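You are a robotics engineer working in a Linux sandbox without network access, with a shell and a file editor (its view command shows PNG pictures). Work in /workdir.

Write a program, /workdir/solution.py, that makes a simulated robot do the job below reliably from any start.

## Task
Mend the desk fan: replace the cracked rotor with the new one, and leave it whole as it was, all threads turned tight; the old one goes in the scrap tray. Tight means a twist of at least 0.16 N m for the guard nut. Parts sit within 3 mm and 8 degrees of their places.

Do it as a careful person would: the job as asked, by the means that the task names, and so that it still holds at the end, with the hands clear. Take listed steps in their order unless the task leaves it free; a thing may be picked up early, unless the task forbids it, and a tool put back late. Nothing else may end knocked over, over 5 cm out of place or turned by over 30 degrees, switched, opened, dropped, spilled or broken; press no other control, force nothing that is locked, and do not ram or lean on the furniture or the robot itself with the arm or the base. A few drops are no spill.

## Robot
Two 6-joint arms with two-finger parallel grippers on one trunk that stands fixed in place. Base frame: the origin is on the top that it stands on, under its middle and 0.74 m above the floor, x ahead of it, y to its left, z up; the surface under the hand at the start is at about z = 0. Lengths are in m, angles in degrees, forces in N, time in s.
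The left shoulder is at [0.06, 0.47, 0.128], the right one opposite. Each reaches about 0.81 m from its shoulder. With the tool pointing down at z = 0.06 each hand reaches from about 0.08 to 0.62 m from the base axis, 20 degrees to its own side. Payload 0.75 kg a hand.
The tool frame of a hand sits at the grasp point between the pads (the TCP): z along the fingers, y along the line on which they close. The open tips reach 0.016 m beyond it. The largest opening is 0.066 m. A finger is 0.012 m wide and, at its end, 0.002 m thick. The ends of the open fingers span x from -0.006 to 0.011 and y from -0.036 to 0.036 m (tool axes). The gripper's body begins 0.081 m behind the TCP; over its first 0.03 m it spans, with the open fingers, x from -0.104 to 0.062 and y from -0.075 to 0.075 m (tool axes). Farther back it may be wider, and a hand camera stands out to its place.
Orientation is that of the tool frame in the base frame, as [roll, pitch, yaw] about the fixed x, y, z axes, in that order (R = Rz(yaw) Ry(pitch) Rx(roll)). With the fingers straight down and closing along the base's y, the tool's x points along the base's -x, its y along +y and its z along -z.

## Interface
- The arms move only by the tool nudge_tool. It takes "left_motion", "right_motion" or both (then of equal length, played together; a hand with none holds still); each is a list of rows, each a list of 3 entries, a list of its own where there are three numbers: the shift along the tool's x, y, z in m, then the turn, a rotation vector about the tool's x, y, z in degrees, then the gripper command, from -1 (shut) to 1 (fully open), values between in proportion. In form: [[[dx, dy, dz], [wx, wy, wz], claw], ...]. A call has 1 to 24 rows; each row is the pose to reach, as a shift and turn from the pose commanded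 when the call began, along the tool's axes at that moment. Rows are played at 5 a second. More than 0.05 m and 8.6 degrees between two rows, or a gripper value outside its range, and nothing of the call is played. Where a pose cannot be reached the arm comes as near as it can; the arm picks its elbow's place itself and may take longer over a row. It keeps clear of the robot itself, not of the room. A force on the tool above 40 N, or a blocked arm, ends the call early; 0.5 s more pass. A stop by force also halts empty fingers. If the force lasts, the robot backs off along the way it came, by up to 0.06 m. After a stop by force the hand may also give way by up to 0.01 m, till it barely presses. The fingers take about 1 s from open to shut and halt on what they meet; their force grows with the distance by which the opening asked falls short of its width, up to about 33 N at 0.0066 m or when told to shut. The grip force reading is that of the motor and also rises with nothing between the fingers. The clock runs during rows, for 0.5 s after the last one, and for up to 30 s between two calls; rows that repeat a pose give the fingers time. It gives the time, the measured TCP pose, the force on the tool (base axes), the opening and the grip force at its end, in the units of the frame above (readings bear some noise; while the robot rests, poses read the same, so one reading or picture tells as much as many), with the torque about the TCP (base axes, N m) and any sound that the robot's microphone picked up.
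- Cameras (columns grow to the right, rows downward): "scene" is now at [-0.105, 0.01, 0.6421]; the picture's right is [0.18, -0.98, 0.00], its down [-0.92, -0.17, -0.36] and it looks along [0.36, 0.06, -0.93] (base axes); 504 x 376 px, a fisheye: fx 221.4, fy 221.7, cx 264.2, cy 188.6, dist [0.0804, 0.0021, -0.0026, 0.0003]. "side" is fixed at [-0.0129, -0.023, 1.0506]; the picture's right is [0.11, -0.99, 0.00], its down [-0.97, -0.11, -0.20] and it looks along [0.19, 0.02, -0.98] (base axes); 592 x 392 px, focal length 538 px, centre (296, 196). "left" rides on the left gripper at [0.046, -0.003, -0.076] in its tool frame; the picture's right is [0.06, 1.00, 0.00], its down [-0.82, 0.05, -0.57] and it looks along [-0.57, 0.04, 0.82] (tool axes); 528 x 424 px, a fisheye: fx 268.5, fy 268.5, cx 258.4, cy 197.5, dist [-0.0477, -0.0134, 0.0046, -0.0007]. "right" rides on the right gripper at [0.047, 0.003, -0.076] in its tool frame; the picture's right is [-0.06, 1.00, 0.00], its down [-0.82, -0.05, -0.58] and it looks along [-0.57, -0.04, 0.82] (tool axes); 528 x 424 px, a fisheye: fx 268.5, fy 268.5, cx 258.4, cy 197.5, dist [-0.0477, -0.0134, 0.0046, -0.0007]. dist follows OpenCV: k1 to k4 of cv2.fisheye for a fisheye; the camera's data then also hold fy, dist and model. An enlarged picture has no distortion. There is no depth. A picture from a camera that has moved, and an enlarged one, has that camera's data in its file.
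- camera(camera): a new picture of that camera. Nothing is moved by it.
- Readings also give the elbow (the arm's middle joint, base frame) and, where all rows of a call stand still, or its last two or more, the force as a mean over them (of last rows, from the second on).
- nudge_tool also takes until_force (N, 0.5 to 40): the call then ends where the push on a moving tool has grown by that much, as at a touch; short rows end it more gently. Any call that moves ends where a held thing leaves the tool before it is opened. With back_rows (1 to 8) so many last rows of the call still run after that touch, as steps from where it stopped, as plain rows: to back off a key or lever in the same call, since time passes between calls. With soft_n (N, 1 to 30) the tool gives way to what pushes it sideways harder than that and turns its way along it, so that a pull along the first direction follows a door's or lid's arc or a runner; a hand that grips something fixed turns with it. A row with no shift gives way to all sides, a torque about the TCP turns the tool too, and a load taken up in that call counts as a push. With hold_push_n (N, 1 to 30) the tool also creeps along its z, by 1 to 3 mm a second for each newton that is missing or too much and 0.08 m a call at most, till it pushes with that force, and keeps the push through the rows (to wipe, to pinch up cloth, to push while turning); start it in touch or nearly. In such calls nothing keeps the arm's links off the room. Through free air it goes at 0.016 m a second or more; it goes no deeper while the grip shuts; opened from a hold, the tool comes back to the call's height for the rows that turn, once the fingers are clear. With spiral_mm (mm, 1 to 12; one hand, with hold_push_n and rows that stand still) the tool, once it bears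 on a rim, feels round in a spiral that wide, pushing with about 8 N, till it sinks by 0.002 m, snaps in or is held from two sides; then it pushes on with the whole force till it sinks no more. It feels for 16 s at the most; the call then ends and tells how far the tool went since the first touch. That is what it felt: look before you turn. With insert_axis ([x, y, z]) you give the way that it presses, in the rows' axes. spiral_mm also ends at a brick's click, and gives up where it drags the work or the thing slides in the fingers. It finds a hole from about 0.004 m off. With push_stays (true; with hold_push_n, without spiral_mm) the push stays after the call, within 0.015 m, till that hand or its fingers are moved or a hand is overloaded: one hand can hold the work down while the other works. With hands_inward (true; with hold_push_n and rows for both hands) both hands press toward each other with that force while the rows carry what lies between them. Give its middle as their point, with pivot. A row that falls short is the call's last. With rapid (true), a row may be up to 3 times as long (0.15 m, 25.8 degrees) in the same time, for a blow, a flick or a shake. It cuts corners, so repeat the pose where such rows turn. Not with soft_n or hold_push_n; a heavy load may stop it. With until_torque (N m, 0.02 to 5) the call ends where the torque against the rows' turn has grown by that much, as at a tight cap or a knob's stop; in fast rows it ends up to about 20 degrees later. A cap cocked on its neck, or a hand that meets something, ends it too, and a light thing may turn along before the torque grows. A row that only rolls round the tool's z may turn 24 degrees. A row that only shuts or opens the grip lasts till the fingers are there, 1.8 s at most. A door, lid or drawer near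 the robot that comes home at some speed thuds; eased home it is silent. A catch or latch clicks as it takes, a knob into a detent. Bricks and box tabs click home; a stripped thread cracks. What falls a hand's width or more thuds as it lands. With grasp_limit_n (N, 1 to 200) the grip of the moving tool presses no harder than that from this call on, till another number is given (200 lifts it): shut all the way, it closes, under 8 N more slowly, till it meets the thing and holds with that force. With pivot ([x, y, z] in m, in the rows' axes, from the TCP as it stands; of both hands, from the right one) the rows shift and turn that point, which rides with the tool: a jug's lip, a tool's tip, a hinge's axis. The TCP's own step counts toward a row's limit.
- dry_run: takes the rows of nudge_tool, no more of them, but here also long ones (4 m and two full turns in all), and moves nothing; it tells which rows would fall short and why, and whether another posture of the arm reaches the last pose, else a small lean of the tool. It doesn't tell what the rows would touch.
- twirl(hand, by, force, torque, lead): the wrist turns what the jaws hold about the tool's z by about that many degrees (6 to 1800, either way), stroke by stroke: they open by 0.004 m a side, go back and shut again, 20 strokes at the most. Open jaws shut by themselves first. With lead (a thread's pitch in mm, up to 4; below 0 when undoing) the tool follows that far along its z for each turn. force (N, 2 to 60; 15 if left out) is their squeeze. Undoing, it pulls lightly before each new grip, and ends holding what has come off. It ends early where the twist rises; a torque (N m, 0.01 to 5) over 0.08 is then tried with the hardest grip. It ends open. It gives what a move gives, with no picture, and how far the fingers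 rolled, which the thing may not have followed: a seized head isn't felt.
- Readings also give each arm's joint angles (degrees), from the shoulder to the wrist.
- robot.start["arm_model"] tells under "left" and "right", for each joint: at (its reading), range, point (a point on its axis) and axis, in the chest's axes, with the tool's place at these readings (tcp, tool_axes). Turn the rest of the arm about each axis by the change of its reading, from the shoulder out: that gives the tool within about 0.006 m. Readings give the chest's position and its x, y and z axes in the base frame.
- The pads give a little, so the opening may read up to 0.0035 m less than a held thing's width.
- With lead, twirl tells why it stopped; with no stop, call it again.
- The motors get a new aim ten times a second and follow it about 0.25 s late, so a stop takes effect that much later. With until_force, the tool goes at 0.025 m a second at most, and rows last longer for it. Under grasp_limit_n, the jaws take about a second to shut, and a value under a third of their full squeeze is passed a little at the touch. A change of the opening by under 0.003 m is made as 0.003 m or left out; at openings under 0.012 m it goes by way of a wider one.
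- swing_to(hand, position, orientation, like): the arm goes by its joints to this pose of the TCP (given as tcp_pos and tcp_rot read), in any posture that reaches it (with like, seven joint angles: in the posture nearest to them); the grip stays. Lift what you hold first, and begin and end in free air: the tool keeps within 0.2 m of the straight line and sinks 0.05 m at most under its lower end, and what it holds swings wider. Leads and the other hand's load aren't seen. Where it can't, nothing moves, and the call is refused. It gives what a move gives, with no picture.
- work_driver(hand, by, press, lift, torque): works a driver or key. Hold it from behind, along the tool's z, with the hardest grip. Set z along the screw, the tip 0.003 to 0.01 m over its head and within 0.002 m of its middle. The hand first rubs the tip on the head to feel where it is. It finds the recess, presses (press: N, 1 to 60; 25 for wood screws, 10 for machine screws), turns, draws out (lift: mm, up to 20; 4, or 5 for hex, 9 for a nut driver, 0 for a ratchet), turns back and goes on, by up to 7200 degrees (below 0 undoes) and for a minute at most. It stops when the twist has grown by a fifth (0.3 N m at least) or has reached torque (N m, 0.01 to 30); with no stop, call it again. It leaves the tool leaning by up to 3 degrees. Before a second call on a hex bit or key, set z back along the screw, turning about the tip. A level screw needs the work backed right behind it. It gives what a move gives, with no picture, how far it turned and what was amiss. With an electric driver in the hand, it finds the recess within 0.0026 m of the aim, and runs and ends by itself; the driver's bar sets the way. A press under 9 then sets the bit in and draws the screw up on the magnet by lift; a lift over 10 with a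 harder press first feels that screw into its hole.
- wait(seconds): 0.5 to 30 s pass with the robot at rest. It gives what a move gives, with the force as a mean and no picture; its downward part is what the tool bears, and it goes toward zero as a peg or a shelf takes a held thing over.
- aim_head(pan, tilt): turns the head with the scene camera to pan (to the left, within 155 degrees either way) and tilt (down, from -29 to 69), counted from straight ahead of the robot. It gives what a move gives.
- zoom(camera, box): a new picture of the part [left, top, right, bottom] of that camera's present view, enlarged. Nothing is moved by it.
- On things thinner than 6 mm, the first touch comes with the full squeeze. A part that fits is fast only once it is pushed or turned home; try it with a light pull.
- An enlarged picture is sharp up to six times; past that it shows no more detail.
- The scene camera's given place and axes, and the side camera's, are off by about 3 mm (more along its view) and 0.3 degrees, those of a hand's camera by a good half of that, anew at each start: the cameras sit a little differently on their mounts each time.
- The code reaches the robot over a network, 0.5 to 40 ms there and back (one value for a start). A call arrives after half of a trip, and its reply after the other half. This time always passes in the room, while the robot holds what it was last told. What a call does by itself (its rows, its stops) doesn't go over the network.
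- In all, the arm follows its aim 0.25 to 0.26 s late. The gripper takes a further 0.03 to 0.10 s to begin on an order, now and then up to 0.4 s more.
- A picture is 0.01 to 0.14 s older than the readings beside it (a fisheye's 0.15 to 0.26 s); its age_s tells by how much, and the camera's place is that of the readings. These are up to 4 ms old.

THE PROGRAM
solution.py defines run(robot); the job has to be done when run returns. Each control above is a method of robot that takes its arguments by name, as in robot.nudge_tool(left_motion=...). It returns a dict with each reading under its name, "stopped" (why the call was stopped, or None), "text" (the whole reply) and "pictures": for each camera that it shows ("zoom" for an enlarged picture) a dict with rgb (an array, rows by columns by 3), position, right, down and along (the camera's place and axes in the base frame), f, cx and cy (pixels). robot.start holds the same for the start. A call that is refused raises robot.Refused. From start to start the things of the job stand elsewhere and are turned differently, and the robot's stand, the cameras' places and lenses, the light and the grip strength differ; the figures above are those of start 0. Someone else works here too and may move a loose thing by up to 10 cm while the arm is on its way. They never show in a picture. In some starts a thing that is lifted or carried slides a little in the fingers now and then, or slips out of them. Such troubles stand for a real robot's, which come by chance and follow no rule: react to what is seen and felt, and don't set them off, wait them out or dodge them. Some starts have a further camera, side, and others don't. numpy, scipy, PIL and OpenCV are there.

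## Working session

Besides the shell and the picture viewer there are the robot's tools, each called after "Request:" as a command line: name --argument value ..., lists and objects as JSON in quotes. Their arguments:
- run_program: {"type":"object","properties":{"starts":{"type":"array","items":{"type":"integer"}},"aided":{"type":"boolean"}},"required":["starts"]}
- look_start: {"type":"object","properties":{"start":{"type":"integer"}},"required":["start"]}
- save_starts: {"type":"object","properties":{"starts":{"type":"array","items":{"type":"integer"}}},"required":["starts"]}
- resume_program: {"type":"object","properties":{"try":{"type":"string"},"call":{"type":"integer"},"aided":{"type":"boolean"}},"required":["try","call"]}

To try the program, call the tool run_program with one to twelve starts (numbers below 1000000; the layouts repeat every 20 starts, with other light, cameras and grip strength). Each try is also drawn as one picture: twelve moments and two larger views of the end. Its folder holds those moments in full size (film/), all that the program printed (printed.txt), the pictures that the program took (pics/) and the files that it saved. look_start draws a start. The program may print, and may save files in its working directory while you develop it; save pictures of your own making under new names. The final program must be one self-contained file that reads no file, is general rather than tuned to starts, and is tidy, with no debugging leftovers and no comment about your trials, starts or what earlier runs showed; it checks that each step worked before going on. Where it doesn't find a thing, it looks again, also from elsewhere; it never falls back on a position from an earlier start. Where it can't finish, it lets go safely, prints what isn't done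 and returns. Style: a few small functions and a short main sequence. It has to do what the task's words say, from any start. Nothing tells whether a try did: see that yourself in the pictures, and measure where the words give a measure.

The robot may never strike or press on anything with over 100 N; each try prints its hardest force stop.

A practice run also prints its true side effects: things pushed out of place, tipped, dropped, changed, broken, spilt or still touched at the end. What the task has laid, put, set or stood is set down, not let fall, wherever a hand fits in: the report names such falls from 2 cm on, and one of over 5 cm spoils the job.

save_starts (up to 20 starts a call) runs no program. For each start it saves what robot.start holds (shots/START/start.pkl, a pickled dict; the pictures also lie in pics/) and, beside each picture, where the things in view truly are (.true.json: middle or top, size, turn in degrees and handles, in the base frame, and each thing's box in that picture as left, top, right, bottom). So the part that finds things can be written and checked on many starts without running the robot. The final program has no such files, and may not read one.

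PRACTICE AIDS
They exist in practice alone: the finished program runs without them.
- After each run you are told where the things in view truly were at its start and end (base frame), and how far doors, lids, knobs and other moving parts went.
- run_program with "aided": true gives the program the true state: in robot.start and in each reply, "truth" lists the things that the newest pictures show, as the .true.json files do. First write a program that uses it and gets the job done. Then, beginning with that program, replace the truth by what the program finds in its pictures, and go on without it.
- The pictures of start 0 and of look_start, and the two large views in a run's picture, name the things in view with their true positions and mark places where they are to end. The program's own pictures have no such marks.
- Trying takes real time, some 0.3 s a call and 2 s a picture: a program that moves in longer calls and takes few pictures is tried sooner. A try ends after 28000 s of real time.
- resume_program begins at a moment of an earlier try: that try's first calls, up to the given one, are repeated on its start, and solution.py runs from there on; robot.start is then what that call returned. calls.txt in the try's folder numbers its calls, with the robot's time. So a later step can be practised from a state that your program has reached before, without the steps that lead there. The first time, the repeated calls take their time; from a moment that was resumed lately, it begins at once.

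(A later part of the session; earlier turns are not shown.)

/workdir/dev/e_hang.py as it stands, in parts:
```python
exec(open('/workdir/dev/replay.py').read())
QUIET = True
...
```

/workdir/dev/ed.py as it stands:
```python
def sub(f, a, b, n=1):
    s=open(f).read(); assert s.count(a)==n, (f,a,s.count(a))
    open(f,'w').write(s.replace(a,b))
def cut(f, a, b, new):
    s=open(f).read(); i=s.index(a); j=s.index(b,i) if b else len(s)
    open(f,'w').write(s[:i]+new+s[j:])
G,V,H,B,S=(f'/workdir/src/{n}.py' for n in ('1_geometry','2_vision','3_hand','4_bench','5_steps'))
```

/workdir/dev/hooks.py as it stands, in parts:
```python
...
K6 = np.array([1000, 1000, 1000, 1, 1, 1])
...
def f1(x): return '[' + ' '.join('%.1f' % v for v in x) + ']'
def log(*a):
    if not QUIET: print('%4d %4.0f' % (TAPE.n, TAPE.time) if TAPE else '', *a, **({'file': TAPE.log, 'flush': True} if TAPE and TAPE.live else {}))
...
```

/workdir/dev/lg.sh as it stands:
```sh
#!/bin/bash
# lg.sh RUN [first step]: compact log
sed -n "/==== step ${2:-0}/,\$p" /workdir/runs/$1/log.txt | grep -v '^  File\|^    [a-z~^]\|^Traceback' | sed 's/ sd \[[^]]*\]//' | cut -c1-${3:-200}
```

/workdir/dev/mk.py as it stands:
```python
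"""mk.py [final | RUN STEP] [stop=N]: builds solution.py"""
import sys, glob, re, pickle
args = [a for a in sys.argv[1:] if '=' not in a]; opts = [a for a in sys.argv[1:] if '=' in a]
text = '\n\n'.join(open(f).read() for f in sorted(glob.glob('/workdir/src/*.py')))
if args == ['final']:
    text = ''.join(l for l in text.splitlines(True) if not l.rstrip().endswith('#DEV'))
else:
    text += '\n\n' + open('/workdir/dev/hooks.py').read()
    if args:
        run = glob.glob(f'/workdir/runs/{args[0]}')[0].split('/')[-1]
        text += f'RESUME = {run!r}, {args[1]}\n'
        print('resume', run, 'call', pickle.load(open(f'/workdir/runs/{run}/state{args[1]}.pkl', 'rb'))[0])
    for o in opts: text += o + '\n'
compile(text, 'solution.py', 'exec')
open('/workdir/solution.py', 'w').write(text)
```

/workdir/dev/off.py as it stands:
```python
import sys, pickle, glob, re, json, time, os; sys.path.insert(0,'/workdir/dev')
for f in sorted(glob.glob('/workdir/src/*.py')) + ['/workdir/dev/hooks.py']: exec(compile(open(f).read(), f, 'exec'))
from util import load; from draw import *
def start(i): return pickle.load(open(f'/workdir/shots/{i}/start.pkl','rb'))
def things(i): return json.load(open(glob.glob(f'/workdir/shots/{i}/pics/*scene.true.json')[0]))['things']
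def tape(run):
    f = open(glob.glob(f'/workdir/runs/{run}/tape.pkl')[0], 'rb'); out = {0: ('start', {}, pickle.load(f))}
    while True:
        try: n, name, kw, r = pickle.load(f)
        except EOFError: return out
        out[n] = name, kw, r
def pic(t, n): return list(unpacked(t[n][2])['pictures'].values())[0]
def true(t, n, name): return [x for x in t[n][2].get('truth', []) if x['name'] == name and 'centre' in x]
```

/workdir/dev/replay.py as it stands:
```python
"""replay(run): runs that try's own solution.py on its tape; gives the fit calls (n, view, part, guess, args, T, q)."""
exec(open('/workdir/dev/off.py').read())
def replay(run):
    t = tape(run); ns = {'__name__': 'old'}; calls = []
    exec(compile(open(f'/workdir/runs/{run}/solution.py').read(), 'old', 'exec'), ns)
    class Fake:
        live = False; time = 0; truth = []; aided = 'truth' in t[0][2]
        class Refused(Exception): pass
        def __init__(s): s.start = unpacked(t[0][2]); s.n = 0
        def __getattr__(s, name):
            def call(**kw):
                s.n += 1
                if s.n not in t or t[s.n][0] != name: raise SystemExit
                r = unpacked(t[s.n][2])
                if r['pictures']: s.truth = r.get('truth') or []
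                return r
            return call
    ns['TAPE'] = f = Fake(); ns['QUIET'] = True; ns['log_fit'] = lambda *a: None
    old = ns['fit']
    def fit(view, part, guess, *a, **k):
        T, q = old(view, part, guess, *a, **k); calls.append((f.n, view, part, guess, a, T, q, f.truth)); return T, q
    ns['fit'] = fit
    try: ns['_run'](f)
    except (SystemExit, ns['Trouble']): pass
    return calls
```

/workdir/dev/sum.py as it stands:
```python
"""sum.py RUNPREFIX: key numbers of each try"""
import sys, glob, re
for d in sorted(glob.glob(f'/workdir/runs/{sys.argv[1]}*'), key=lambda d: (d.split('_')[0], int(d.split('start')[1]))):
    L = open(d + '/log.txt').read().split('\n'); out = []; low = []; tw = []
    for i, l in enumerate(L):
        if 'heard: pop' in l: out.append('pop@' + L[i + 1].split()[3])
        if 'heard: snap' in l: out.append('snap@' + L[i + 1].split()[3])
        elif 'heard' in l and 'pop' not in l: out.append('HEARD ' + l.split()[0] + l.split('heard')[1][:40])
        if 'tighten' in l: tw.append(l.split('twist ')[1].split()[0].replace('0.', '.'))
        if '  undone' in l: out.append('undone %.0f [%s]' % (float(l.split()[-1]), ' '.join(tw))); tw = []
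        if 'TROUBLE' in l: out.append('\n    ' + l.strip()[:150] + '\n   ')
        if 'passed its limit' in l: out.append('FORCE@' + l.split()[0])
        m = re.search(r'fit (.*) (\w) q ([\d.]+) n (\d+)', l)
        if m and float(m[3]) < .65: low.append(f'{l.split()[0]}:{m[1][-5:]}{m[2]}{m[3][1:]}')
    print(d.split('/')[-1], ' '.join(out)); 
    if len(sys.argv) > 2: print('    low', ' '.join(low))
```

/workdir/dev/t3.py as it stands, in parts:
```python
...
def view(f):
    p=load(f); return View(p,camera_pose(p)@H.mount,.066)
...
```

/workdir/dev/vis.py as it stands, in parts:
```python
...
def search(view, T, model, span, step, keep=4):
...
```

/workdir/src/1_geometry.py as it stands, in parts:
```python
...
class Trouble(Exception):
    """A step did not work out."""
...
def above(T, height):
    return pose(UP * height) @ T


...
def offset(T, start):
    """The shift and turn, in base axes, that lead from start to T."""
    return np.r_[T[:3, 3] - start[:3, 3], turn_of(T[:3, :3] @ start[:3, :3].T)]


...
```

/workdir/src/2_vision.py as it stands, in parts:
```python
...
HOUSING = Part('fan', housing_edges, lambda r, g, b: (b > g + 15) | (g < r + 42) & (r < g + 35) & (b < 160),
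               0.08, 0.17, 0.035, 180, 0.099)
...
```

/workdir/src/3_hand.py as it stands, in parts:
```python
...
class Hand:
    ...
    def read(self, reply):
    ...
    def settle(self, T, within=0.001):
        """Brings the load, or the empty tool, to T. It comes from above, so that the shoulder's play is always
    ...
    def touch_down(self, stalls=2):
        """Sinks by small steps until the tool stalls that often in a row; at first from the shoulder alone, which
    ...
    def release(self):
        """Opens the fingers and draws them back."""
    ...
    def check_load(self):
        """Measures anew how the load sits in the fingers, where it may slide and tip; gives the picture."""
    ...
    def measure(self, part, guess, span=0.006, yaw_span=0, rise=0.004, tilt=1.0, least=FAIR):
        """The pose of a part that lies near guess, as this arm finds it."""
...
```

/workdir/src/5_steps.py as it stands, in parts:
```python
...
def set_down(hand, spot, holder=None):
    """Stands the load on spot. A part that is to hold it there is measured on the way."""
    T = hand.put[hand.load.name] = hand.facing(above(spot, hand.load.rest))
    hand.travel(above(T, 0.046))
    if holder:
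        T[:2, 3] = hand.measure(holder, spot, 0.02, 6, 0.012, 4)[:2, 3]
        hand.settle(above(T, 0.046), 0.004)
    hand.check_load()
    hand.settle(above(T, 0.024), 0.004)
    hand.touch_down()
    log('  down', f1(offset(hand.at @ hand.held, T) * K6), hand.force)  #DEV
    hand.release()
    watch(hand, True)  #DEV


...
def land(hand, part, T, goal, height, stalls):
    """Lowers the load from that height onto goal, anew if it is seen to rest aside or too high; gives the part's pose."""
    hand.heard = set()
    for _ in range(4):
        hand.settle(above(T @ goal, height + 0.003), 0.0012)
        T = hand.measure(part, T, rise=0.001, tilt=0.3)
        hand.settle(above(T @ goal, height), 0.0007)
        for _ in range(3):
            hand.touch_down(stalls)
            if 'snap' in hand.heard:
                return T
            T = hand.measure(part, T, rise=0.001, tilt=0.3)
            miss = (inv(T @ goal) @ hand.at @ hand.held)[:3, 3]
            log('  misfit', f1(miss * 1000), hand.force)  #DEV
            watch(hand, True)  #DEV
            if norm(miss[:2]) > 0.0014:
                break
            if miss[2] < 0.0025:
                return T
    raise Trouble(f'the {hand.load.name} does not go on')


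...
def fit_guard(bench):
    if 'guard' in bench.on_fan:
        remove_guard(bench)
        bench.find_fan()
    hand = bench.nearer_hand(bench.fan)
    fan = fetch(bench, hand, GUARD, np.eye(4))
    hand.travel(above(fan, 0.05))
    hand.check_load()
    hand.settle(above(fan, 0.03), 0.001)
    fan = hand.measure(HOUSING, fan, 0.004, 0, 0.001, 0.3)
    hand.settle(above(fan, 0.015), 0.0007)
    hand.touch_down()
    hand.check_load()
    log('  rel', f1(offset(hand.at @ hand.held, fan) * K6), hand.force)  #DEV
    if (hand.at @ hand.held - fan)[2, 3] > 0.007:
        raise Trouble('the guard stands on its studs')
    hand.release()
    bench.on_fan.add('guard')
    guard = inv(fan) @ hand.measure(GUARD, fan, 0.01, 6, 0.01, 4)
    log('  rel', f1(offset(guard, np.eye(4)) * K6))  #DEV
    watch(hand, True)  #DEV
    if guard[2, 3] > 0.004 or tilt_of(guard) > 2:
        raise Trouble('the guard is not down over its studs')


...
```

```bash
cd /workdir; python3 - <<'EOF'
exec(open('/workdir/dev/ed.py').read())
cut(S, "    hand.settle(above(fan, 0.03), 0.001)\n    fan = hand.measure(HOUSING, fan, 0.004, 0, 0.001, 0.3)", "    hand.release()\n    bench.on_fan.add('guard')", '''    for _ in range(4):
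        hand.settle(above(fan, 0.03), 0.001)
        fan = hand.measure(HOUSING, fan, 0.004, 0, 0.001, 0.3)
        hand.settle(above(fan, 0.015), 0.0007)
        hand.touch_down()
        hand.check_load()
        log('  rel', f1(offset(hand.at @ hand.held, fan) * K6), hand.force)  #DEV
        if (hand.at @ hand.held - fan)[2, 3] < 0.007:
            break
    else:
        raise Trouble('the guard stands on its studs')
''')
EOF
python3 dev/mk.py; grep -n "ROLL_AXIS" src/*.py
```

```text
src/3_hand.py:7:WOUND, ROLL_AXIS = 166, np.array([0.0014, 0, 0])  # how far the wrist rolls either way, and about which point of the tool
src/5_steps.py:182:    hand.settle(above(nut, NUT.grip) @ hand_down(180) @ pose(-ROLL_AXIS))
```

Request:
run_program --starts '[10,17,0,1,2,6]' --aided true

```text
start 10: the program ran to its end; ended at 1168 s after 749 calls; force stops 1, the hardest at 42 N; side effects: none; picture: runs/051_start10/film.png
truly, at the start (base frame, m): desk fan middle [0.324, 0.072, 0.053], turned -89.0 degrees; fan guard middle [0.324, 0.072, 0.104], turned -89.0 degrees; new rotor middle [0.262, -0.215, 0.014], turned -103.0 degrees; guard nut middle [0.323, 0.162, 0.106], turned -89.0 degrees; guard nut middle [0.326, -0.018, 0.106], turned -89.0 degrees; cracked rotor middle [0.323, 0.07, 0.078], turned -89.0 degrees; scrap tray top [0.272, 0.305, 0.004], turned -85.0 degrees; scrap tray middle [0.272, 0.305, 0.015], turned -85.0 degrees; leaflet middle [0.554, 0.089, 0.133], turned -87.0 degrees
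truly, at the end (base frame, m): desk fan middle [0.328, 0.064, 0.053], turned -89.0 degrees; fan guard middle [0.327, 0.063, 0.104], turned -89.0 degrees; new rotor middle [0.326, 0.062, 0.078], turned -97.0 degrees; guard nut middle [0.326, 0.154, 0.107], turned 54.0 degrees; guard nut middle [0.329, -0.026, 0.106], turned 27.0 degrees; cracked rotor middle [0.269, 0.306, 0.018], turned -116.0 degrees; scrap tray top [0.273, 0.304, 0.004], turned -85.0 degrees; scrap tray middle [0.273, 0.304, 0.015], turned -85.0 degrees; leaflet middle [0.554, 0.089, 0.133], turned -87.0 degrees
Trouble in taking the guard off: stopped in row 2 (left hand): the force on the tool passed its limit at 42 N (the readings are from after the stop); the commanded pose is now the measured one
Trouble in doing up the right nut: the nut is not where it was
The fan is mended.

start 17: the program ran to its end; ended at 984 s after 657 calls; force stops 0; side effects: none; picture: runs/051_start17/film.png
truly, at the start (base frame, m): desk fan middle [0.318, -0.048, 0.053], turned -87.0 degrees; fan guard middle [0.318, -0.048, 0.104], turned -87.0 degrees; new rotor middle [0.217, -0.305, 0.014], turned 129.0 degrees; guard nut middle [0.314, 0.042, 0.106], turned -87.0 degrees; guard nut middle [0.322, -0.138, 0.106], turned -87.0 degrees; cracked rotor middle [0.317, -0.05, 0.078], turned -87.0 degrees; scrap tray top [0.162, 0.221, 0.004], turned -120.0 degrees; leaflet middle [0.563, -0.071, 0.133], turned -88.0 degrees; scrap tray middle [0.162, 0.221, 0.015], turned -120.0 degrees
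truly, at the end (base frame, m): desk fan middle [0.325, -0.042, 0.053], turned -86.0 degrees; fan guard middle [0.325, -0.042, 0.104], turned -86.0 degrees; new rotor middle [0.324, -0.04, 0.078], turned 139.0 degrees; guard nut middle [0.318, 0.048, 0.106], turned 49.0 degrees; guard nut middle [0.331, -0.132, 0.107], turned 56.0 degrees; cracked rotor middle [0.167, 0.215, 0.018], turned -15.0 degrees; scrap tray top [0.162, 0.22, 0.004], turned -120.0 degrees; scrap tray middle [0.162, 0.22, 0.015], turned -120.0 degrees
The fan is mended.

start 0: the program ran to its end; ended at 1127 s after 749 calls; force stops 1, the hardest at 40 N; side effects: none; picture: runs/051_start0/film.png
truly, at the start (base frame, m): desk fan middle [0.182, -0.021, 0.053], turned -96.0 degrees; fan guard middle [0.182, -0.021, 0.104], turned -96.0 degrees; new rotor middle [0.123, -0.294, 0.014], turned -73.0 degrees; guard nut middle [0.192, 0.068, 0.106], turned -96.0 degrees; guard nut middle [0.172, -0.111, 0.106], turned -96.0 degrees; cracked rotor middle [0.181, -0.023, 0.078], turned -96.0 degrees; scrap tray top [0.172, 0.269, 0.004], turned -82.0 degrees; leaflet middle [0.475, 0.102, 0.133], turned -76.0 degrees; scrap tray middle [0.172, 0.269, 0.015], turned -82.0 degrees
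truly, at the end (base frame, m): desk fan middle [0.165, -0.014, 0.053], turned -104.0 degrees; fan guard middle [0.165, -0.014, 0.104], turned -104.0 degrees; new rotor middle [0.164, -0.016, 0.078], turned -79.0 degrees; guard nut middle [0.187, 0.073, 0.107], turned 36.0 degrees; guard nut middle [0.143, -0.102, 0.107], turned 20.0 degrees; cracked rotor middle [0.166, 0.268, 0.018], turned -96.0 degrees; scrap tray top [0.173, 0.266, 0.004], turned -82.0 degrees; scrap tray middle [0.173, 0.266, 0.015], turned -82.0 degrees; leaflet middle [0.475, 0.102, 0.133], turned -76.0 degrees
Trouble in scrapping the cracked rotor: stopped in row 2 (left hand): the force on the tool passed its limit at 40 N (the readings are from after the stop); the commanded pose is now the measured one
The fan is mended.

start 1: the program ran to its end; ended at 1073 s after 734 calls; force stops 0; side effects: none; picture: runs/051_start1/film.png
truly, at the start (base frame, m): desk fan middle [0.292, 0.001, 0.053], turned -127.0 degrees; fan guard middle [0.292, 0.001, 0.104], turned -127.0 degrees; new rotor middle [0.252, -0.238, 0.014], turned -105.0 degrees; guard nut middle [0.346, 0.073, 0.106], turned -127.0 degrees; guard nut middle [0.237, -0.07, 0.106], turned -127.0 degrees; cracked rotor middle [0.289, 0.001, 0.078], turned -127.0 degrees; scrap tray top [0.26, 0.326, 0.004], turned -105.0 degrees; scrap tray middle [0.26, 0.326, 0.015], turned -105.0 degrees; leaflet middle [0.596, 0.017, 0.133], turned -92.0 degrees
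truly, at the end (base frame, m): desk fan middle [0.283, 0.021, 0.053], turned -129.0 degrees; fan guard middle [0.282, 0.021, 0.104], turned -129.0 degrees; new rotor middle [0.281, 0.02, 0.078], turned -96.0 degrees; guard nut middle [0.438, 0.275, 0.013], turned -26.0 degrees; guard nut middle [0.227, -0.049, 0.106], turned 20.0 degrees; cracked rotor middle [0.257, 0.334, 0.018], turned 146.0 degrees; scrap tray top [0.26, 0.325, 0.004], turned -105.0 degrees; scrap tray middle [0.26, 0.325, 0.015], turned -105.0 degrees
Trouble in doing up the left nut: the nut does not go on
Trouble in clearing away: stopped in row 12 (left hand): the held thing left the tool; the commanded pose is now the measured one
Trouble in doing up the left nut: the nut is not where it was
Trouble in doing up the left nut: the nut is not where it was
Trouble in doing up the left nut: the nut is not where it was
Trouble in doing up the left nut: the nut is not where it was
Not done: doing up the left nut, leaving the fan in its place

start 2: the program ran to its end; ended at 1134 s after 751 calls; force stops 3, the hardest at 43 N; side effects: none; picture: runs/051_start2/film.png
truly, at the start (base frame, m): desk fan middle [0.278, -0.084, 0.053], turned -112.0 degrees; fan guard middle [0.278, -0.084, 0.104], turned -112.0 degrees; new rotor middle [0.443, -0.346, 0.014], turned -153.0 degrees; guard nut middle [0.312, -0.001, 0.106], turned -112.0 degrees; guard nut middle [0.244, -0.168, 0.106], turned -112.0 degrees; cracked rotor middle [0.276, -0.085, 0.078], turned -112.0 degrees; scrap tray top [0.21, 0.25, 0.004], turned -99.0 degrees; leaflet middle [0.529, -0.003, 0.133], turned -91.0 degrees; scrap tray middle [0.21, 0.25, 0.015], turned -99.0 degrees
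truly, at the end (base frame, m): desk fan middle [0.265, -0.079, 0.053], turned -100.0 degrees; fan guard middle [0.265, -0.079, 0.104], turned -100.0 degrees; new rotor middle [0.263, -0.08, 0.078], turned -106.0 degrees; guard nut middle [0.28, 0.01, 0.107], turned 49.0 degrees; guard nut middle [0.249, -0.168, 0.106], turned 8.0 degrees; cracked rotor middle [0.21, 0.246, 0.018], turned -137.0 degrees; scrap tray top [0.211, 0.249, 0.004], turned -99.0 degrees; scrap tray middle [0.211, 0.249, 0.015], turned -99.0 degrees
Trouble in taking the right nut off: stopped in row 2 (right hand): the force on the tool passed its limit at 40 N (the readings are from after the stop); the commanded pose is now the measured one
Trouble in clearing away: stopped in row 1 (right hand): the force on the tool passed its limit at 43 N (the readings are from after the stop); the commanded pose is now the measured one
Trouble in scrapping the cracked rotor: stopped in row 2 (left hand): the force on the tool passed its limit at 40 N (the readings are from after the stop); the commanded pose is now the measured one
The fan is mended.

start 6: the program ran to its end; ended at 1130 s after 714 calls; force stops 0; side effects: none; picture: runs/051_start6/film.png
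truly, at the start (base frame, m): desk fan middle [0.274, -0.044, 0.053], turned -140.0 degrees; fan guard middle [0.274, -0.044, 0.104], turned -140.0 degrees; new rotor middle [0.306, -0.29, 0.014], turned -31.0 degrees; guard nut middle [0.343, 0.014, 0.106], turned -140.0 degrees; guard nut middle [0.205, -0.102, 0.106], turned -140.0 degrees; cracked rotor middle [0.272, -0.044, 0.078], turned -140.0 degrees; scrap tray top [0.237, 0.246, 0.004], turned -123.0 degrees; leaflet middle [0.553, 0.049, 0.133], turned -87.0 degrees; scrap tray middle [0.237, 0.246, 0.015], turned -123.0 degrees
truly, at the end (base frame, m): desk fan middle [0.265, -0.044, 0.053], turned -131.0 degrees; fan guard middle [0.265, -0.043, 0.104], turned -131.0 degrees; new rotor middle [0.267, -0.045, 0.078], turned 1.0 degrees; guard nut middle [0.324, 0.024, 0.107], turned 10.0 degrees; guard nut middle [0.205, -0.111, 0.106], turned -10.0 degrees; cracked rotor middle [0.239, 0.248, 0.018], turned 174.0 degrees; scrap tray top [0.239, 0.244, 0.004], turned -123.0 degrees; scrap tray middle [0.239, 0.244, 0.015], turned -123.0 degrees
The fan is mended.
```

```bash
cd /workdir; cp -r src bak/src051; python3 dev/sum.py 051; dev/lg.sh 051_start1 7 190 | grep -v "fit .* S " | head -130
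```

```text
051_start0 pop@23 FORCE@312 
    312  464 TROUBLE scrapping the cracked rotor stopped in row 2 (left hand): the force on the tool passed its limit at 40 N (the readings are from after
    FORCE@312 snap@6 undone 7 [.12 .30] undone -14 [.33]
051_start1 pop@17 snap@6 undone 6 [.11 .34] 
    636  961 TROUBLE doing up the left nut the nut does not go on
    HEARD 646: thud', 'stopped in row 12 (left hand): 
    646  981 TROUBLE clearing away stopped in row 12 (left hand): the held thing left the tool; the commanded pose is now the measured one
    
    666 1001 TROUBLE doing up the left nut the nut is not where it was
    
    686 1022 TROUBLE doing up the left nut the nut is not where it was
    
    706 1042 TROUBLE doing up the left nut the nut is not where it was
    
    726 1063 TROUBLE doing up the left nut the nut is not where it was
   
051_start2 FORCE@100 
    100  159 TROUBLE taking the right nut off stopped in row 2 (right hand): the force on the tool passed its limit at 40 N (the readings are from after t
    FORCE@100 FORCE@121 
    121  185 TROUBLE clearing away stopped in row 1 (right hand): the force on the tool passed its limit at 43 N (the readings are from after the stop); t
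    FORCE@121 FORCE@337 
    337  493 TROUBLE scrapping the cracked rotor stopped in row 2 (left hand): the force on the tool passed its limit at 40 N (the readings are from after
    FORCE@337 pop@17 snap@6 undone -3 [.23 .42] undone 7 [.12 .26 .28]
051_start6 pop@14 snap@6 undone -1 [.03 .32] undone -2 [.12 .30]
051_start10 FORCE@256 
    256  400 TROUBLE taking the guard off stopped in row 2 (left hand): the force on the tool passed its limit at 42 N (the readings are from after the st
    FORCE@256 pop@17 snap@12 
    510  762 TROUBLE doing up the right nut the nut is not where it was
    undone -5 [.01 .28] undone 2 [.27 .34]
051_start17 pop@20 snap@9 undone 11 [.25 .37] undone 5 [.13 .40]
 556  847 ==== step 7 doing up the left nut
 569  863   fit nut l q 1.00 n 48 d [-2.8 0.1 -0.3 0.0 -0.0 -0.0] at [462.6 385.0 -0.3] y-102 t0.0 TRUE [463.0 385.0 8.0] y-92.0 t0
 571  868   settle 2 [0.6 -0.7 -1.0 -0.1 0.0 0.1] bias [0.9 -0.2 1.7 -0.1 -0.4 -0.1]
 572  868   fit nut l q 1.00 n 48 d [-0.0 0.3 1.0 0.0 0.0 -0.0] at [462.6 385.3 0.6] y-102 t0.0 TRUE [463.0 385.0 8.0] y-92.0 t0
 578  881   settle 5 [0.6 0.7 0.8 -0.0 -0.3 -0.1] bias [2.1 0.9 2.0 0.0 -0.3 -0.2]
 582  885   fit nut l q 1.00 n 27 d [0.0 -0.5 -0.4 0.0 0.0 0.0] at [468.9 385.1 22.9] y-102 t3.1 TRUE [469.0 385.0 30.0] y-91.0 t3
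 585  892   fit nut l q 1.00 n 27 d [0.1 -0.1 -0.2 0.0 0.0 0.0] at [338.5 72.2 162.9] y-127 t0.5 TRUE [342.0 73.0 169.0] y-114.0 t1
 585  892   fit fan l q 0.90 n 190 d [-4.6 -0.2 2.4 0.7 -0.9 2.5] at [334.8 72.8 101.4] y-124 t1.1 TRUE [285.0 2.0 53.0] y-127.0 t0
 585  892   tilt left [-1.7 -0.7 0.0]
 587  897   settle 2 [0.7 -0.8 1.1 -0.3 -0.2 0.1] bias [0.8 -1.3 3.2 -0.4 -0.4 -0.1]
 588  897   fit nut l q 1.00 n 27 d [0.0 0.1 0.0 0.0 0.0 -0.0] at [332.7 72.9 136.4] y-124 t0.4 TRUE [336.0 73.0 143.0] y-112.0 t2
 588  897   fit fan l q 0.82 n 117 d [-0.0 0.5 0.4 -0.0 0.0 0.3] at [333.4 72.3 101.9] y-124 t0.0 TRUE [285.0 2.0 53.0] y-127.0 t0
 589  899   settle 1 [0.3 0.2 -1.5 0.3 0.1 0.1] bias [1.0 -1.2 2.2 -0.2 -0.3 -0.0]
 590  899   fit nut l q 1.00 n 27 d [0.0 0.1 -0.0 0.0 -0.0 0.0] at [333.3 72.1 124.3] y-124 t0.3 TRUE [336.0 73.0 131.0] y-112.0 t1
 590  899   fit fan l q 0.77 n 81 d [0.4 0.2 0.1 0.0 -0.2 0.3] at [333.9 72.5 102.0] y-124 t0.2 TRUE [285.0 2.0 53.0] y-127.0 t0
 592  904   settle 1 [-0.6 0.1 1.7 -0.3 -0.0 -0.1] bias [0.6 -1.1 3.4 -0.4 -0.3 -0.1]
 593  904   fit nut l q 1.00 n 26 d [0.4 -0.2 -0.0 -0.0 -0.0 -0.0] at [334.9 72.3 114.2] y21 t0.3 TRUE [337.0 75.0 121.0] y33.0 t1
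 593  904   fit fan l q 0.79 n 75 d [0.4 -1.9 0.3 -0.1 0.1 0.3] at [334.3 70.7 102.3] y-124 t0.1 TRUE [285.0 2.0 53.0] y-127.0 t0
 597  912   settle 4 [-0.3 0.6 -0.4 0.1 0.1 -0.1] bias [1.8 -1.7 5.1 -0.5 -0.4 -0.1]
 598  913     sink [3.1] [333.9 71.8 132.8] [-5.6  6.5  0.3]
 599  914     sink [4.7] [335.7 73.0 128.1] [-8.7 13.3 -2.4]
 600  915     sink [0.0] [335.8 72.9 128.1] [0.2 3.4 9.3]
 601  915   fit nut l q 1.00 n 27 d [-0.5 0.9 -0.4 0.0 0.0 0.0] at [335.8 72.5 105.5] y21 t0.7 TRUE [339.0 75.0 112.0] y30.0 t0
 601  915   fit fan l q 0.77 n 56 d [0.4 0.3 0.0 -0.1 0.0 -0.7] at [334.7 70.9 102.3] y-124 t0.2 TRUE [284.0 3.0 53.0] y-127.0 t0
 601  915   misfit [1.5 1.1 -2.8] [0.2 3.4 9.3]
 602  915     true [('k fan', [0.284, 0.003, 0.053], -127.0, 0), ('d nut', [0.339, 0.075, 0.112], 30.0, 0)]
 603  918   settle 1 [0.0 0.2 -1.5 0.2 0.2 -0.1] bias [1.8 -1.6 4.0 -0.4 -0.3 -0.1]
 604  918   fit nut l q 1.00 n 27 d [0.2 -0.0 -0.0 0.0 -0.0 0.0] at [334.9 70.6 117.8] y20 t0.5 TRUE [338.0 73.0 125.0] y30.0 t1
 604  918   fit fan l q 0.78 n 76 d [0.5 2.4 0.1 -0.1 0.0 0.2] at [335.2 73.3 102.4] y-124 t0.2 TRUE [285.0 5.0 53.0] y-127.0 t0
 607  924   settle 3 [-0.2 -0.3 -1.0 0.1 -0.0 0.1] bias [-0.0 -1.5 3.5 -0.3 -0.4 0.0]
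 608  925     sink [3.0] [335.0 74.8 134.0] [-1.1  2.6  3.1]
 609  926     sink [4.9] [335.1 75.9 129.1] [ 3.3 -2.3  3. ]
 610  927     sink [0.9] [335.5 76.2 128.2] [0.8 0.1 9.9]
 611  927   fit nut l q 1.00 n 25 d [-0.2 0.5 0.0 -0.0 -0.0 0.0] at [335.3 76.1 105.6] y20 t0.7 TRUE [338.0 79.0 112.0] y34.0 t0
 611  927   fit fan l q 0.82 n 61 d [-1.1 1.5 -0.3 -0.0 -0.1 -0.8] at [334.1 74.8 102.1] y-125 t0.3 TRUE [283.0 7.0 53.0] y-128.0 t0
 611  927   misfit [1.6 0.8 -2.5] [0.8 0.1 9.9]
 612  927     true [('k fan', [0.283, 0.007, 0.053], -128.0, 0), ('d nut', [0.338, 0.079, 0.112], 34.0, 0)]
 615  934   settle 3 [0.2 0.2 1.2 -0.1 0.1 0.0] bias [0.2 -1.8 3.4 -0.4 -0.1 -0.1]
 616  934   fit nut l q 1.00 n 26 d [0.0 -0.2 0.2 -0.0 -0.0 0.0] at [334.0 74.5 115.1] y20 t0.3 TRUE [337.0 77.0 122.0] y32.0 t3
 616  934   fit fan l q 0.81 n 70 d [1.2 5.1 -0.1 -0.1 -0.0 0.2] at [335.3 79.9 102.1] y-125 t0.4 TRUE [285.0 12.0 53.0] y-127.0 t0
 618  939   settle 2 [-0.1 -0.2 -0.9 0.1 -0.1 -0.0] bias [1.5 -0.9 3.6 -0.4 -0.3 -0.1]
 619  940     sink [5.0] [335.0 80.9 131.4] [ 0.8 -0.5  3.8]
 620  941     sink [2.7] [336.6 81.7 128.7] [-6.8  9.8  0.6]
 621  942     sink [0.1] [336.7 81.7 128.6] [-6.8  9.2  5.4]
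 622  942   fit nut l q 1.00 n 25 d [-0.2 0.4 -0.9 -0.0 -0.0 0.0] at [336.4 81.8 105.2] y20 t0.5 TRUE [339.0 84.0 112.0] y32.0 t0
 622  942   fit fan l q 0.80 n 60 d [-0.1 0.6 -0.2 -0.0 -0.0 -1.3] at [335.2 80.5 101.9] y-126 t0.4 TRUE [283.0 14.0 53.0] y-129.0 t0
 622  942   misfit [1.5 0.8 -2.6] [-6.8  9.2  5.4]
 623  942     true [('k fan', [0.283, 0.014, 0.053], -129.0, 0), ('d nut', [0.339, 0.084, 0.112], 32.0, 0)]
 626  948   settle 3 [-0.6 0.8 0.2 0.0 -0.1 0.1] bias [1.5 -1.2 4.0 -0.3 -0.2 0.1]
 627  948   fit nut l q 1.00 n 25 d [0.1 -0.1 0.7 -0.0 -0.0 0.0] at [335.9 79.6 116.4] y19 t0.4 TRUE [338.0 82.0 122.0] y31.0 t3
 627  948   fit fan l q 0.77 n 71 d [0.1 5.5 0.3 -0.1 0.1 0.6] at [335.3 86.0 102.1] y-125 t0.5 TRUE [284.0 19.0 53.0] y-128.0 t0
 632  959   settle 5 [-0.1 0.3 0.9 -0.0 -0.1 -0.1] bias [1.8 -1.7 5.2 -0.4 -0.5 -0.2]
 633  960     sink [4.7] [336.0 87.4 130.2] [-8.4 11.1 -1.3]
 634  961     sink [0.5] [336.5 87.5 129.7] [0.2 3.3 4.9]
 635  961   fit nut l q 1.00 n 26 d [-0.3 0.8 -1.5 -0.0 -0.0 0.0] at [336.1 88.3 105.5] y19 t0.5 TRUE [339.0 91.0 113.0] y30.0 t0
 635  961   fit fan l q 0.80 n 60 d [-0.5 1.1 -0.2 -0.0 -0.0 -0.5] at [334.8 87.1 102.0] y-126 t0.5 TRUE [283.0 21.0 53.0] y-129.0 t0
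 635  961   misfit [1.6 0.7 -2.4] [0.2 3.3 4.9]
 636  961     true [('k fan', [0.283, 0.021, 0.053], -129.0, 0), ('d nut', [0.339, 0.091, 0.113], 30.0, 0)]
 636  961 TROUBLE doing up the left nut the nut does not go on
 645  977   free ahead 0.501
 645  977   spot [69.0 175.0 0.0] margin 0.005
 645  977   spot [468.0 385.0 0.0] margin 0.010
 646  981   !! nudge_tool ['heard: thud', 'stopped in row 12 (left hand): the held thing left the tool; the commanded pose is now the measured one']
 646  981 TROUBLE clearing away stopped in row 12 (left hand): the held thing left the tool; the commanded pose is now the measured one
 666 1001   fit nut l q 0.42 n 48 d [-7.3 -3.9 -1.6 0.0 -0.0 0.0] at [439.6 276.2 -1.6] y-116 t0.0 TRUE [438.0 275.0 13.0] y-26.0 t90
 666 1001 TROUBLE doing up the left nut the nut is not where it was
 686 1022   fit nut l q 0.42 n 48 d [-7.3 -3.9 -0.6 -0.0 -0.0 0.0] at [439.4 276.0 -0.6] y-116 t0.0 TRUE [438.0 275.0 13.0] y-26.0 t90
 686 1022 TROUBLE doing up the left nut the nut is not where it was
 706 1042   fit nut l q 0.42 n 48 d [-7.3 -3.8 -0.6 -0.0 0.0 0.0] at [439.4 276.1 -0.6] y-116 t0.0 TRUE [438.0 275.0 13.0] y-26.0 t90
 706 1042 TROUBLE doing up the left nut the nut is not where it was
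 726 1063   fit nut l q 0.42 n 48 d [-7.9 -3.8 -0.7 0.0 -0.0 0.0] at [438.9 276.3 -0.7] y-116 t0.0 TRUE [438.0 275.0 13.0] y-26.0 t90
 726 1063 TROUBLE doing up the left nut the nut is not where it was
```

View /workdir/runs/051_start1/film.png

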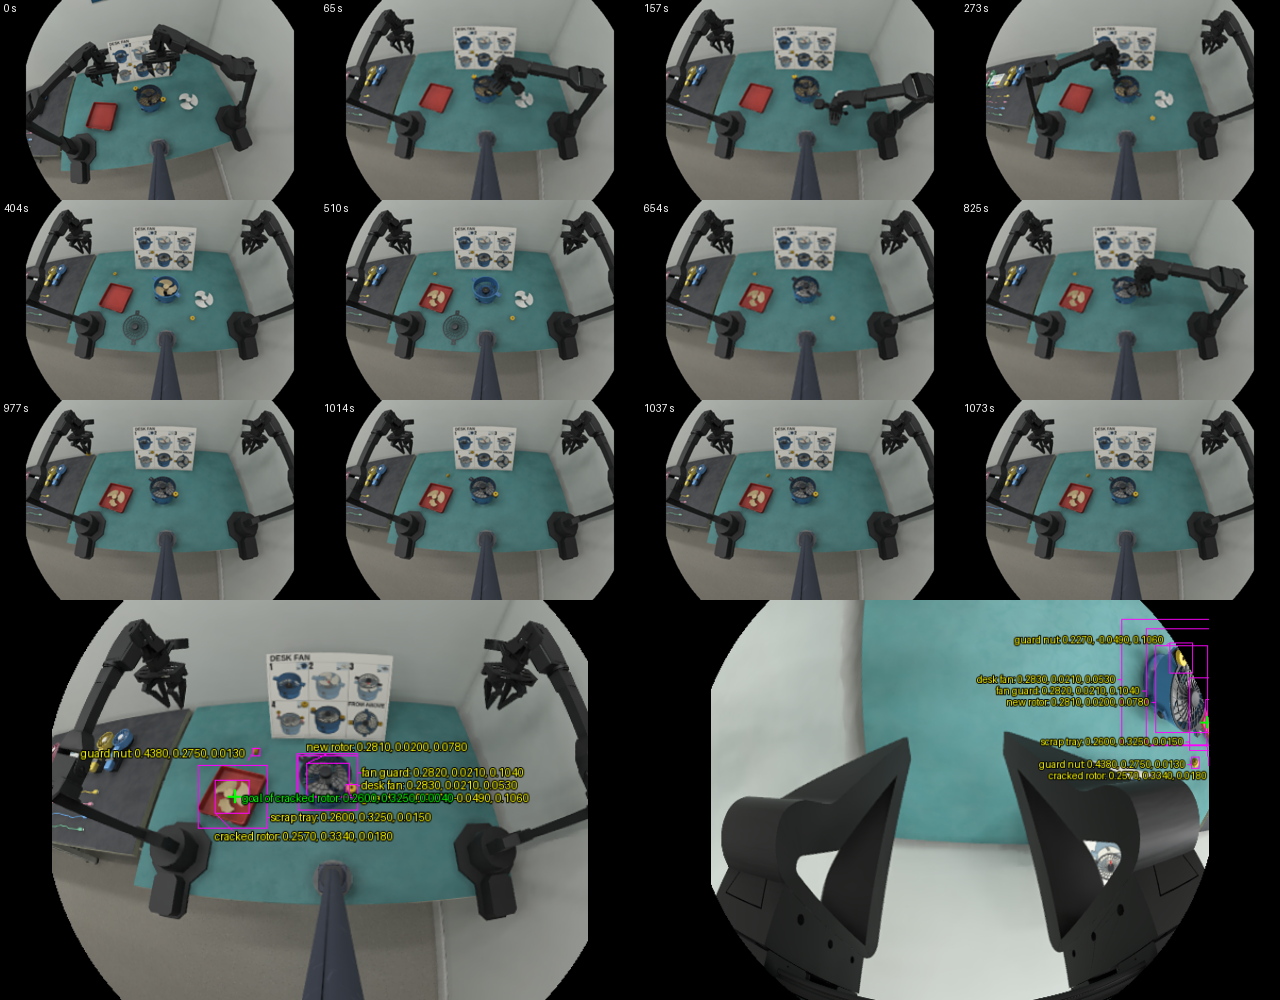

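```bash
cd /workdir; for x in "10 256" "0 312" "2 100" "2 121" "2 337"; do set -- $x; echo "--- $x"; dev/lg.sh 051_start$1 0 170 | awk -v n=$2 '$1>=n-9 && $1<=n' | grep -v "fit .* S " | tail -9; done
```

```text
--- 10 256
 249  393     sink [3.7] [65.5 184.6 35.9] [0.3 4.4 1.9]
 250  394     sink [2.4] [65.3 183.6 33.5] [0.  0.1 5.8]
 251  395     sink [3.3] [65.1 182.4 30.2] [ 0.2 -1.9  7. ]
 252  396     sink [4.1] [64.5 181.5 26.1] [-0.1 -3.2  6.3]
 253  397     sink [2.9] [64.6 181.7 23.2] [ 0.6 -2.5  9.5]
 254  398     sink [2.7] [64.5 181.6 20.5] [-0.6 -3.8 15.4]
 255  399     sink [0.0] [64.6 180.9 20.5] [-2.5 -1.4 30.2]
 256  400   !! nudge_tool ['stopped in row 2 (left hand): the force on the tool passed its limit at 42 N (the readings are from after the stop); the commanded pose is now
 256  400 TROUBLE taking the guard off stopped in row 2 (left hand): the force on the tool passed its limit at 42 N (the readings are from after the stop); the commanded 
--- 0 312
 305  457   settle 1 [-1.4 0.9 -1.0 0.2 -0.0 0.1] bias [0.1 -1.2 0.4 0.0 -0.2 -0.0]
 306  458     sink [3.6] [188.2 267.5 52.9] [-1.5  2.4  4.6]
 307  459     sink [4.3] [188.9 268.0 48.6] [0.6 0.6 5. ]
 308  460     sink [1.4] [188.4 268.3 47.2] [-2.2  3.5 10.4]
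 309  460     sink [1.5] [188.4 268.7 45.7] [ 0.9  4.5 17.5]
 310  461     sink [4.9] [187.5 269.2 40.8] [ 2.3  4.5 19.3]
 311  462     sink [0.2] [187.4 268.7 40.6] [ 2.   7.9 29.9]
 312  464   !! nudge_tool ['stopped in row 2 (left hand): the force on the tool passed its limit at 40 N (the readings are from after the stop); the commanded pose is now
 312  464 TROUBLE scrapping the cracked rotor stopped in row 2 (left hand): the force on the tool passed its limit at 40 N (the readings are from after the stop); the com
--- 2 100
  93  152     sink [4.0] [297.3 -305.9 34.2] [2.9 0.4 5.4]
  94  153     sink [2.8] [297.4 -306.0 31.4] [2.6 0.9 6.9]
  95  154     sink [3.8] [297.3 -306.2 27.6] [1.8 0.1 6.4]
  96  155     sink [1.9] [297.2 -306.4 25.7] [-1.4 -0.3 17.1]
  97  156     sink [0.8] [298.7 -305.9 24.9] [-2.2  0.  23.4]
  98  157     sink [1.9] [299.4 -305.4 23.0] [-4.6 -3.7 29.7]
  99  158     sink [1.8] [300.2 -304.8 21.2] [-7.6 -3.4 34.9]
 100  159   !! nudge_tool ['stopped in row 2 (right hand): the force on the tool passed its limit at 40 N (the readings are from after the stop); the commanded pose is no
 100  159 TROUBLE taking the right nut off stopped in row 2 (right hand): the force on the tool passed its limit at 40 N (the readings are from after the stop); the comma
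--- 2 121
 115  180     sink [4.3] [296.7 -306.8 28.0] [-3.5 -1.9  1.8]
 116  181     sink [3.5] [297.2 -306.8 24.5] [ 0.7 -0.3  6.7]
 117  182     sink [2.9] [297.8 -306.6 21.6] [2.4 1.4 6.5]
 118  182     sink [3.4] [297.9 -306.8 18.2] [ 1.4  1.7 12.2]
 119  184     sink [0.3] [298.3 -306.6 17.9] [ 0.7 -1.  28.1]
 120  184     sink [0.2] [298.3 -306.5 17.7] [-2.9 -3.5 38.8]
 120  184   down [-3.5 -2.8 0.8 -1.4 2.0 -0.3] [-2.9 -3.5 38.8]
 121  185   !! nudge_tool ['stopped in row 1 (right hand): the force on the tool passed its limit at 43 N (the readings are from after the stop); the commanded pose is no
 121  185 TROUBLE clearing away stopped in row 1 (right hand): the force on the tool passed its limit at 43 N (the readings are from after the stop); the commanded pose i
--- 2 337
 328  481   settle 1 [-0.3 -0.4 1.7 -0.3 -0.1 -0.0] bias [-0.0 -0.8 3.4 -0.4 -0.1 0.0]
 329  481   fit fan l q 0.79 n 140 d [-2.4 0.4 0.3 -0.3 0.1 -0.2] at [279.2 -72.3 96.2] y-106 t0.3 TRUE [272.0 -84.0 53.0] y-102.0 t0
 330  481   fit cracked rotor l q 0.74 n 78 d [-0.2 -0.3 0.2 -0.0 -0.3 -10.0] at [279.0 -72.8 62.4] y-116 t0.3 TRUE [271.0 -85.0 78.0] y-102.0 t0
 333  488   settle 3 [0.2 -0.2 1.6 -0.0 -0.1 0.0] bias [0.4 -2.3 5.2 -0.6 -0.3 -0.1]
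 335  491   pull 8 [0.0 -0.1 0.0 -0.0 0.0 -0.0] [-12.   21.7 -12.9] | [1.3 -2.0 -2.1 -0.3 0.4 -0.1] [-1.4 -5.2 21.5]
 336  492   pull 11 [-0.2 -0.3 0.1 0.1 -0.1 -0.1] [-13.6  25.  -16. ] | [1.0 -2.0 -2.1 -0.3 0.5 -0.3] [ 1.4 -6.5 28.3]
 337  493   !! nudge_tool ['stopped in row 2 (left hand): the force on the tool passed its limit at 40 N (the readings are from after the stop); the commanded pose is now
 337  493 TROUBLE scrapping the cracked rotor stopped in row 2 (left hand): the force on the tool passed its limit at 40 N (the readings are from after the stop); the com
```

```bash
cd /workdir; for r in runs/05[01]_start* runs/045_start*; do echo "$r $(grep -B1 -m1 ' pull 8 ' $r/log.txt | grep settle | sed 's/.*bias//') $(grep ' pull ' $r/log.txt | sed 's/.*pull \([0-9]*\) \[[^]]*\] \(\[[^]]*\]\).*/\1\2/' | tr -s ' ' | sed 's/\.[0-9]*//g' | tr '\n' ' ')"; done | cut -c6-230; python3 - <<'EOF'
import glob, re, numpy as np
free = []; hit = []
for f in glob.glob('/workdir/runs/0[45]*/log.txt'):
    L = [re.search(r'sink \[(.*?)\] \[(.*?)\] \[(.*?)\]', l) for l in open(f)]
    for a, b in zip(L, L[1:]):
        if a and b and float(a[1]) > 2 and float(b[1]) > 2.5: free.append((float(a[3].split()[2]), f.split('/')[3], a[2]))
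free.sort(reverse=True); print(len(free), np.percentile([x[0] for x in free], [50, 90, 99]), free[:14])
EOF
```

```text
050_start10  
050_start14  [-0.4 -1.2 4.2 -0.3 -0.3 -0.0] 8[-4 4 -7] 11[-12 12 -16 ] 14[-15 16 -20 ] 17[ -7 9 -12] 
050_start15  [-0.1 -1.8 4.7 -0.5 -0.2 0.1] 8[ 3 -8 -0] 11[-3 7 -9 ] 14[-3 5 -7] 
050_start16  [-0.7 -1.6 1.7 -0.3 0.0 -0.1] 8[ -7 8 -10 ] 11[ -7 9 -13 ] 14[-11 14 -20] 17[ -8 11 -12] 
050_start17  [0.4 -1.8 4.0 -0.4 -0.2 0.1] 8[-3 9 -8] 11[ -6 13 -12] 14[-12 18 -20] 17[ -9 15 -18] 20[ -6 10 -19] 23[ 3 -6 -7] 
050_start5  [0.8 -1.3 4.9 -0.5 -0.4 0.2] 8[-8 11 -9] 11[ -9 9 -13] 14[ 1 -0 -6] 
051_start0  [-0.4 -1.5 2.0 -0.3 0.0 -0.1] 8[ 0 4 -6] 11[-1 8 -6] 14[ -5 14 -16] 17[ -5 16 -20] 20[ -5 16 -23] 23[ 0 -1 -7] 
051_start1  [1.1 -2.4 3.9 -0.4 -0.2 -0.1] 8[ -4 15 -10] 11[-3 5 -7] 14[ -8 21 -20] 17[-1 3 -5] 
051_start10  [-0.0 -1.5 3.8 -0.3 -0.2 0.1] 8[-6 9 -8] 11[ -6 6 -11] 14[ -7 7 -16 ] 17[ -7 12 -14] 
051_start17  [1.4 -1.8 4.9 -0.6 -0.4 0.2] 8[-8 15 -9] 11[-12 19 -16] 14[ -1 3 -11] 17[-11 17 -21] 20[ 2 -4 -5] 
051_start2  [0.4 -2.3 5.2 -0.6 -0.3 -0.1] 8[-12 21 -12] 11[-13 25 -16 ] 8[-7 17 -8] 11[ -8 18 -11] 14[ -6 14 -13] 17[ 1 1 -7] 
051_start6  [1.1 -1.9 4.8 -0.5 -0.2 -0.0] 8[ -6 15 -12] 11[ -6 15 -16] 14[-2 2 -6] 
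045_start10  [0.3 -1.4 3.1 -0.2 -0.3 0.1] 8[ 1 -0 -4] 11[ 0 -1 -6] 14[ -7 9 -11] 
045_start11  [0.2 -0.2 3.7 -0.5 -0.1 -0.2] 8[-3 12 -9] 11[ -2 11 -12 ] 14[ -1 2 -12] 17[ -4 7 -16] 20[ -4 6 -10] 
045_start12  [-0.7 -2.3 3.8 -0.3 -0.2 -0.3] 8[ -5 13 -10] 11[ -6 12 -14] 14[ -6 16 -17] 17[-3 7 -8] 
045_start13  [-0.9 -1.8 4.4 -0.4 -0.3 0.1] 8[-17 25 -13] 11[ 2 0 -4] 14[ 4 -3 -3] 
045_start14  [-0.0 -1.6 2.9 -0.3 -0.3 -0.0] 8[-11 12 -11] 11[-11 12 -15] 14[ -3 5 -13] 17[ -8 10 -18] 20[-12 14 -21] 23[ 0 0 -8] 
045_start3  [0.0 -1.8 4.7 -0.6 -0.2 -0.0] 8[-4 10 -6] 11[-4 8 -8] 14[ -2 4 -13] 17[-0 0 -8] 
045_start4  [1.7 -0.5 6.7 -0.6 -0.4 0.0] 8[-4 6 -7 ] 11[-1 1 -6 ] 14[ -4 5 -14] 17[ -7 12 -13] 
045_start9  [1.7 -0.8 2.7 -0.3 -0.1 0.1] 8[-4 7 -6] 11[ -7 13 -13] 14[ -6 12 -10 ] 
1003 [4.9   6.7   8.096] [(10.3, '040_start2', '75.0 -175.7 28.5'), (10.2, '050_start10', '85.1 170.9 45.7'), (9.5, '051_start10', '64.6 181.7 23.2'), (8.9, '045_start11', '81.4 -172.9 26.1'), (8.7, '051_start2', '69.0 -179.8 27.2'), (8.5, '040_start1', '122.3 145.1 27.1'), (8.4, '050_start16', '314.6 335.0 37.6'), (8.3, '050_start15', '207.2 198.8 40.4'), (8.3, '045_start3', '-20.5 -192.3 24.3'), (8.2, '050_start10', '85.0 171.5 42.5'), (8.1, '045_start3', '334.0 -313.7 24.8'), (7.9, '045_start3', '-16.5 191.1 33.3'), (7.8, '050_start16', '314.3 335.3 42.1'), (7.7, '048_start15', '207.5 198.6 44.0')]
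```

```bash
cd /workdir; cat > dev/e_land.py <<'EOF'
exec(open('/workdir/dev/replay.py').read())
QUIET = True
for run in sys.argv[1:]:
    L = open(f'/workdir/runs/{run}/log.txt').read().split('\n'); ns = {}
    for a, b in zip(L, L[1:]):
        if 'misfit' in a and 'd nut' in b: ns[int(a.split()[0])] = a.split('misfit')[1].split(']')[0] + '] ' + b.split("'d nut'")[1]
    if not ns: continue
    calls = replay(run)
    for n in ns:
        c = [x for x in calls if x[0] == n]; nut = c[-2][5]; _, view, part, guess, a, T, q, truth = c[-1]
        out = []
        for rise in (.0003,):
            G0 = above(guess, nut[2, 3] - guess[2, 3] - .0064)
            T2, q2 = fit(view, part, G0, .006, 0, rise, .3)
            d = inv(view.tool)[:3, :3] @ (nut - T2)[:3, 3] * 1000; d0 = inv(view.tool)[:3, :3] @ (nut - T)[:3, 3] * 1000
            out.append('old %s new %s q %.2f/%.2f' % (f1(d0), f1(d), q, q2))
        print(run, n, *out, ns[n].split(']', 1)[1], flush=True)
EOF
(python3 dev/e_land.py 051_start{1,0,2} 050_start{17,16,5} > tmp_a.txt 2>&1 &  python3 dev/e_land.py 051_start{6,10,17} 050_start{14,15} > tmp_b.txt 2>&1; wait); cat tmp_a.txt tmp_b.txt | grep -v "^Trouble\|^The fan\|^Not"
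```

```text
Shell command timed out.
Tool interaction exceeded 880.0 seconds.
```

```bash

```

```text
(no output)
```

```bash
cd /workdir; ps aux | grep e_land | head -5; free -m; cat tmp_a.txt tmp_b.txt | grep -v "^Trouble\|^The fan\|^Not"
```

```text
agent    10389  0.0  0.0   4320  2648 ?        S    08:48   0:00 grep e_land
               total        used        free      shared  buff/cache   available
Mem:            3984         356        3605          13         259        3628
Swap:              0           0           0
051_start1 481 old [-0.0 0.8 -5.6] new [0.2 0.8 -6.2] q 0.95/0.94  , [0.233, -0.07, 0.112], 37.0, 0)]
051_start1 601 old [-1.1 -1.5 -3.2] new [-0.3 -1.7 -6.2] q 0.77/0.61  , [0.339, 0.075, 0.112], 30.0, 0)]
051_start1 611 old [-0.8 -1.6 -3.5] new [-0.1 -1.8 -6.2] q 0.82/0.75  , [0.338, 0.079, 0.112], 34.0, 0)]
051_start1 622 old [-0.8 -1.5 -3.4] new [-0.1 -1.7 -6.2] q 0.80/0.71  , [0.339, 0.084, 0.112], 32.0, 0)]
051_start1 635 old [-0.8 -1.6 -3.6] new [-0.1 -1.7 -6.2] q 0.80/0.74  , [0.339, 0.091, 0.113], 30.0, 0)]
051_start6 511 old [-1.3 0.8 -5.5] new [-1.0 0.8 -6.2] q 0.93/0.93  , [0.209, -0.104, 0.112], 10.0, 0)]
051_start6 524 old [-0.9 -0.4 -5.5] new [-0.7 -0.3 -6.2] q 0.91/0.93  , [0.204, -0.11, 0.112], 10.0, 0)]
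051_start6 637 old [0.7 0.2 -5.3] new [0.9 0.2 -6.3] q 0.84/0.84  , [0.322, 0.023, 0.112], 23.0, 0)]
```

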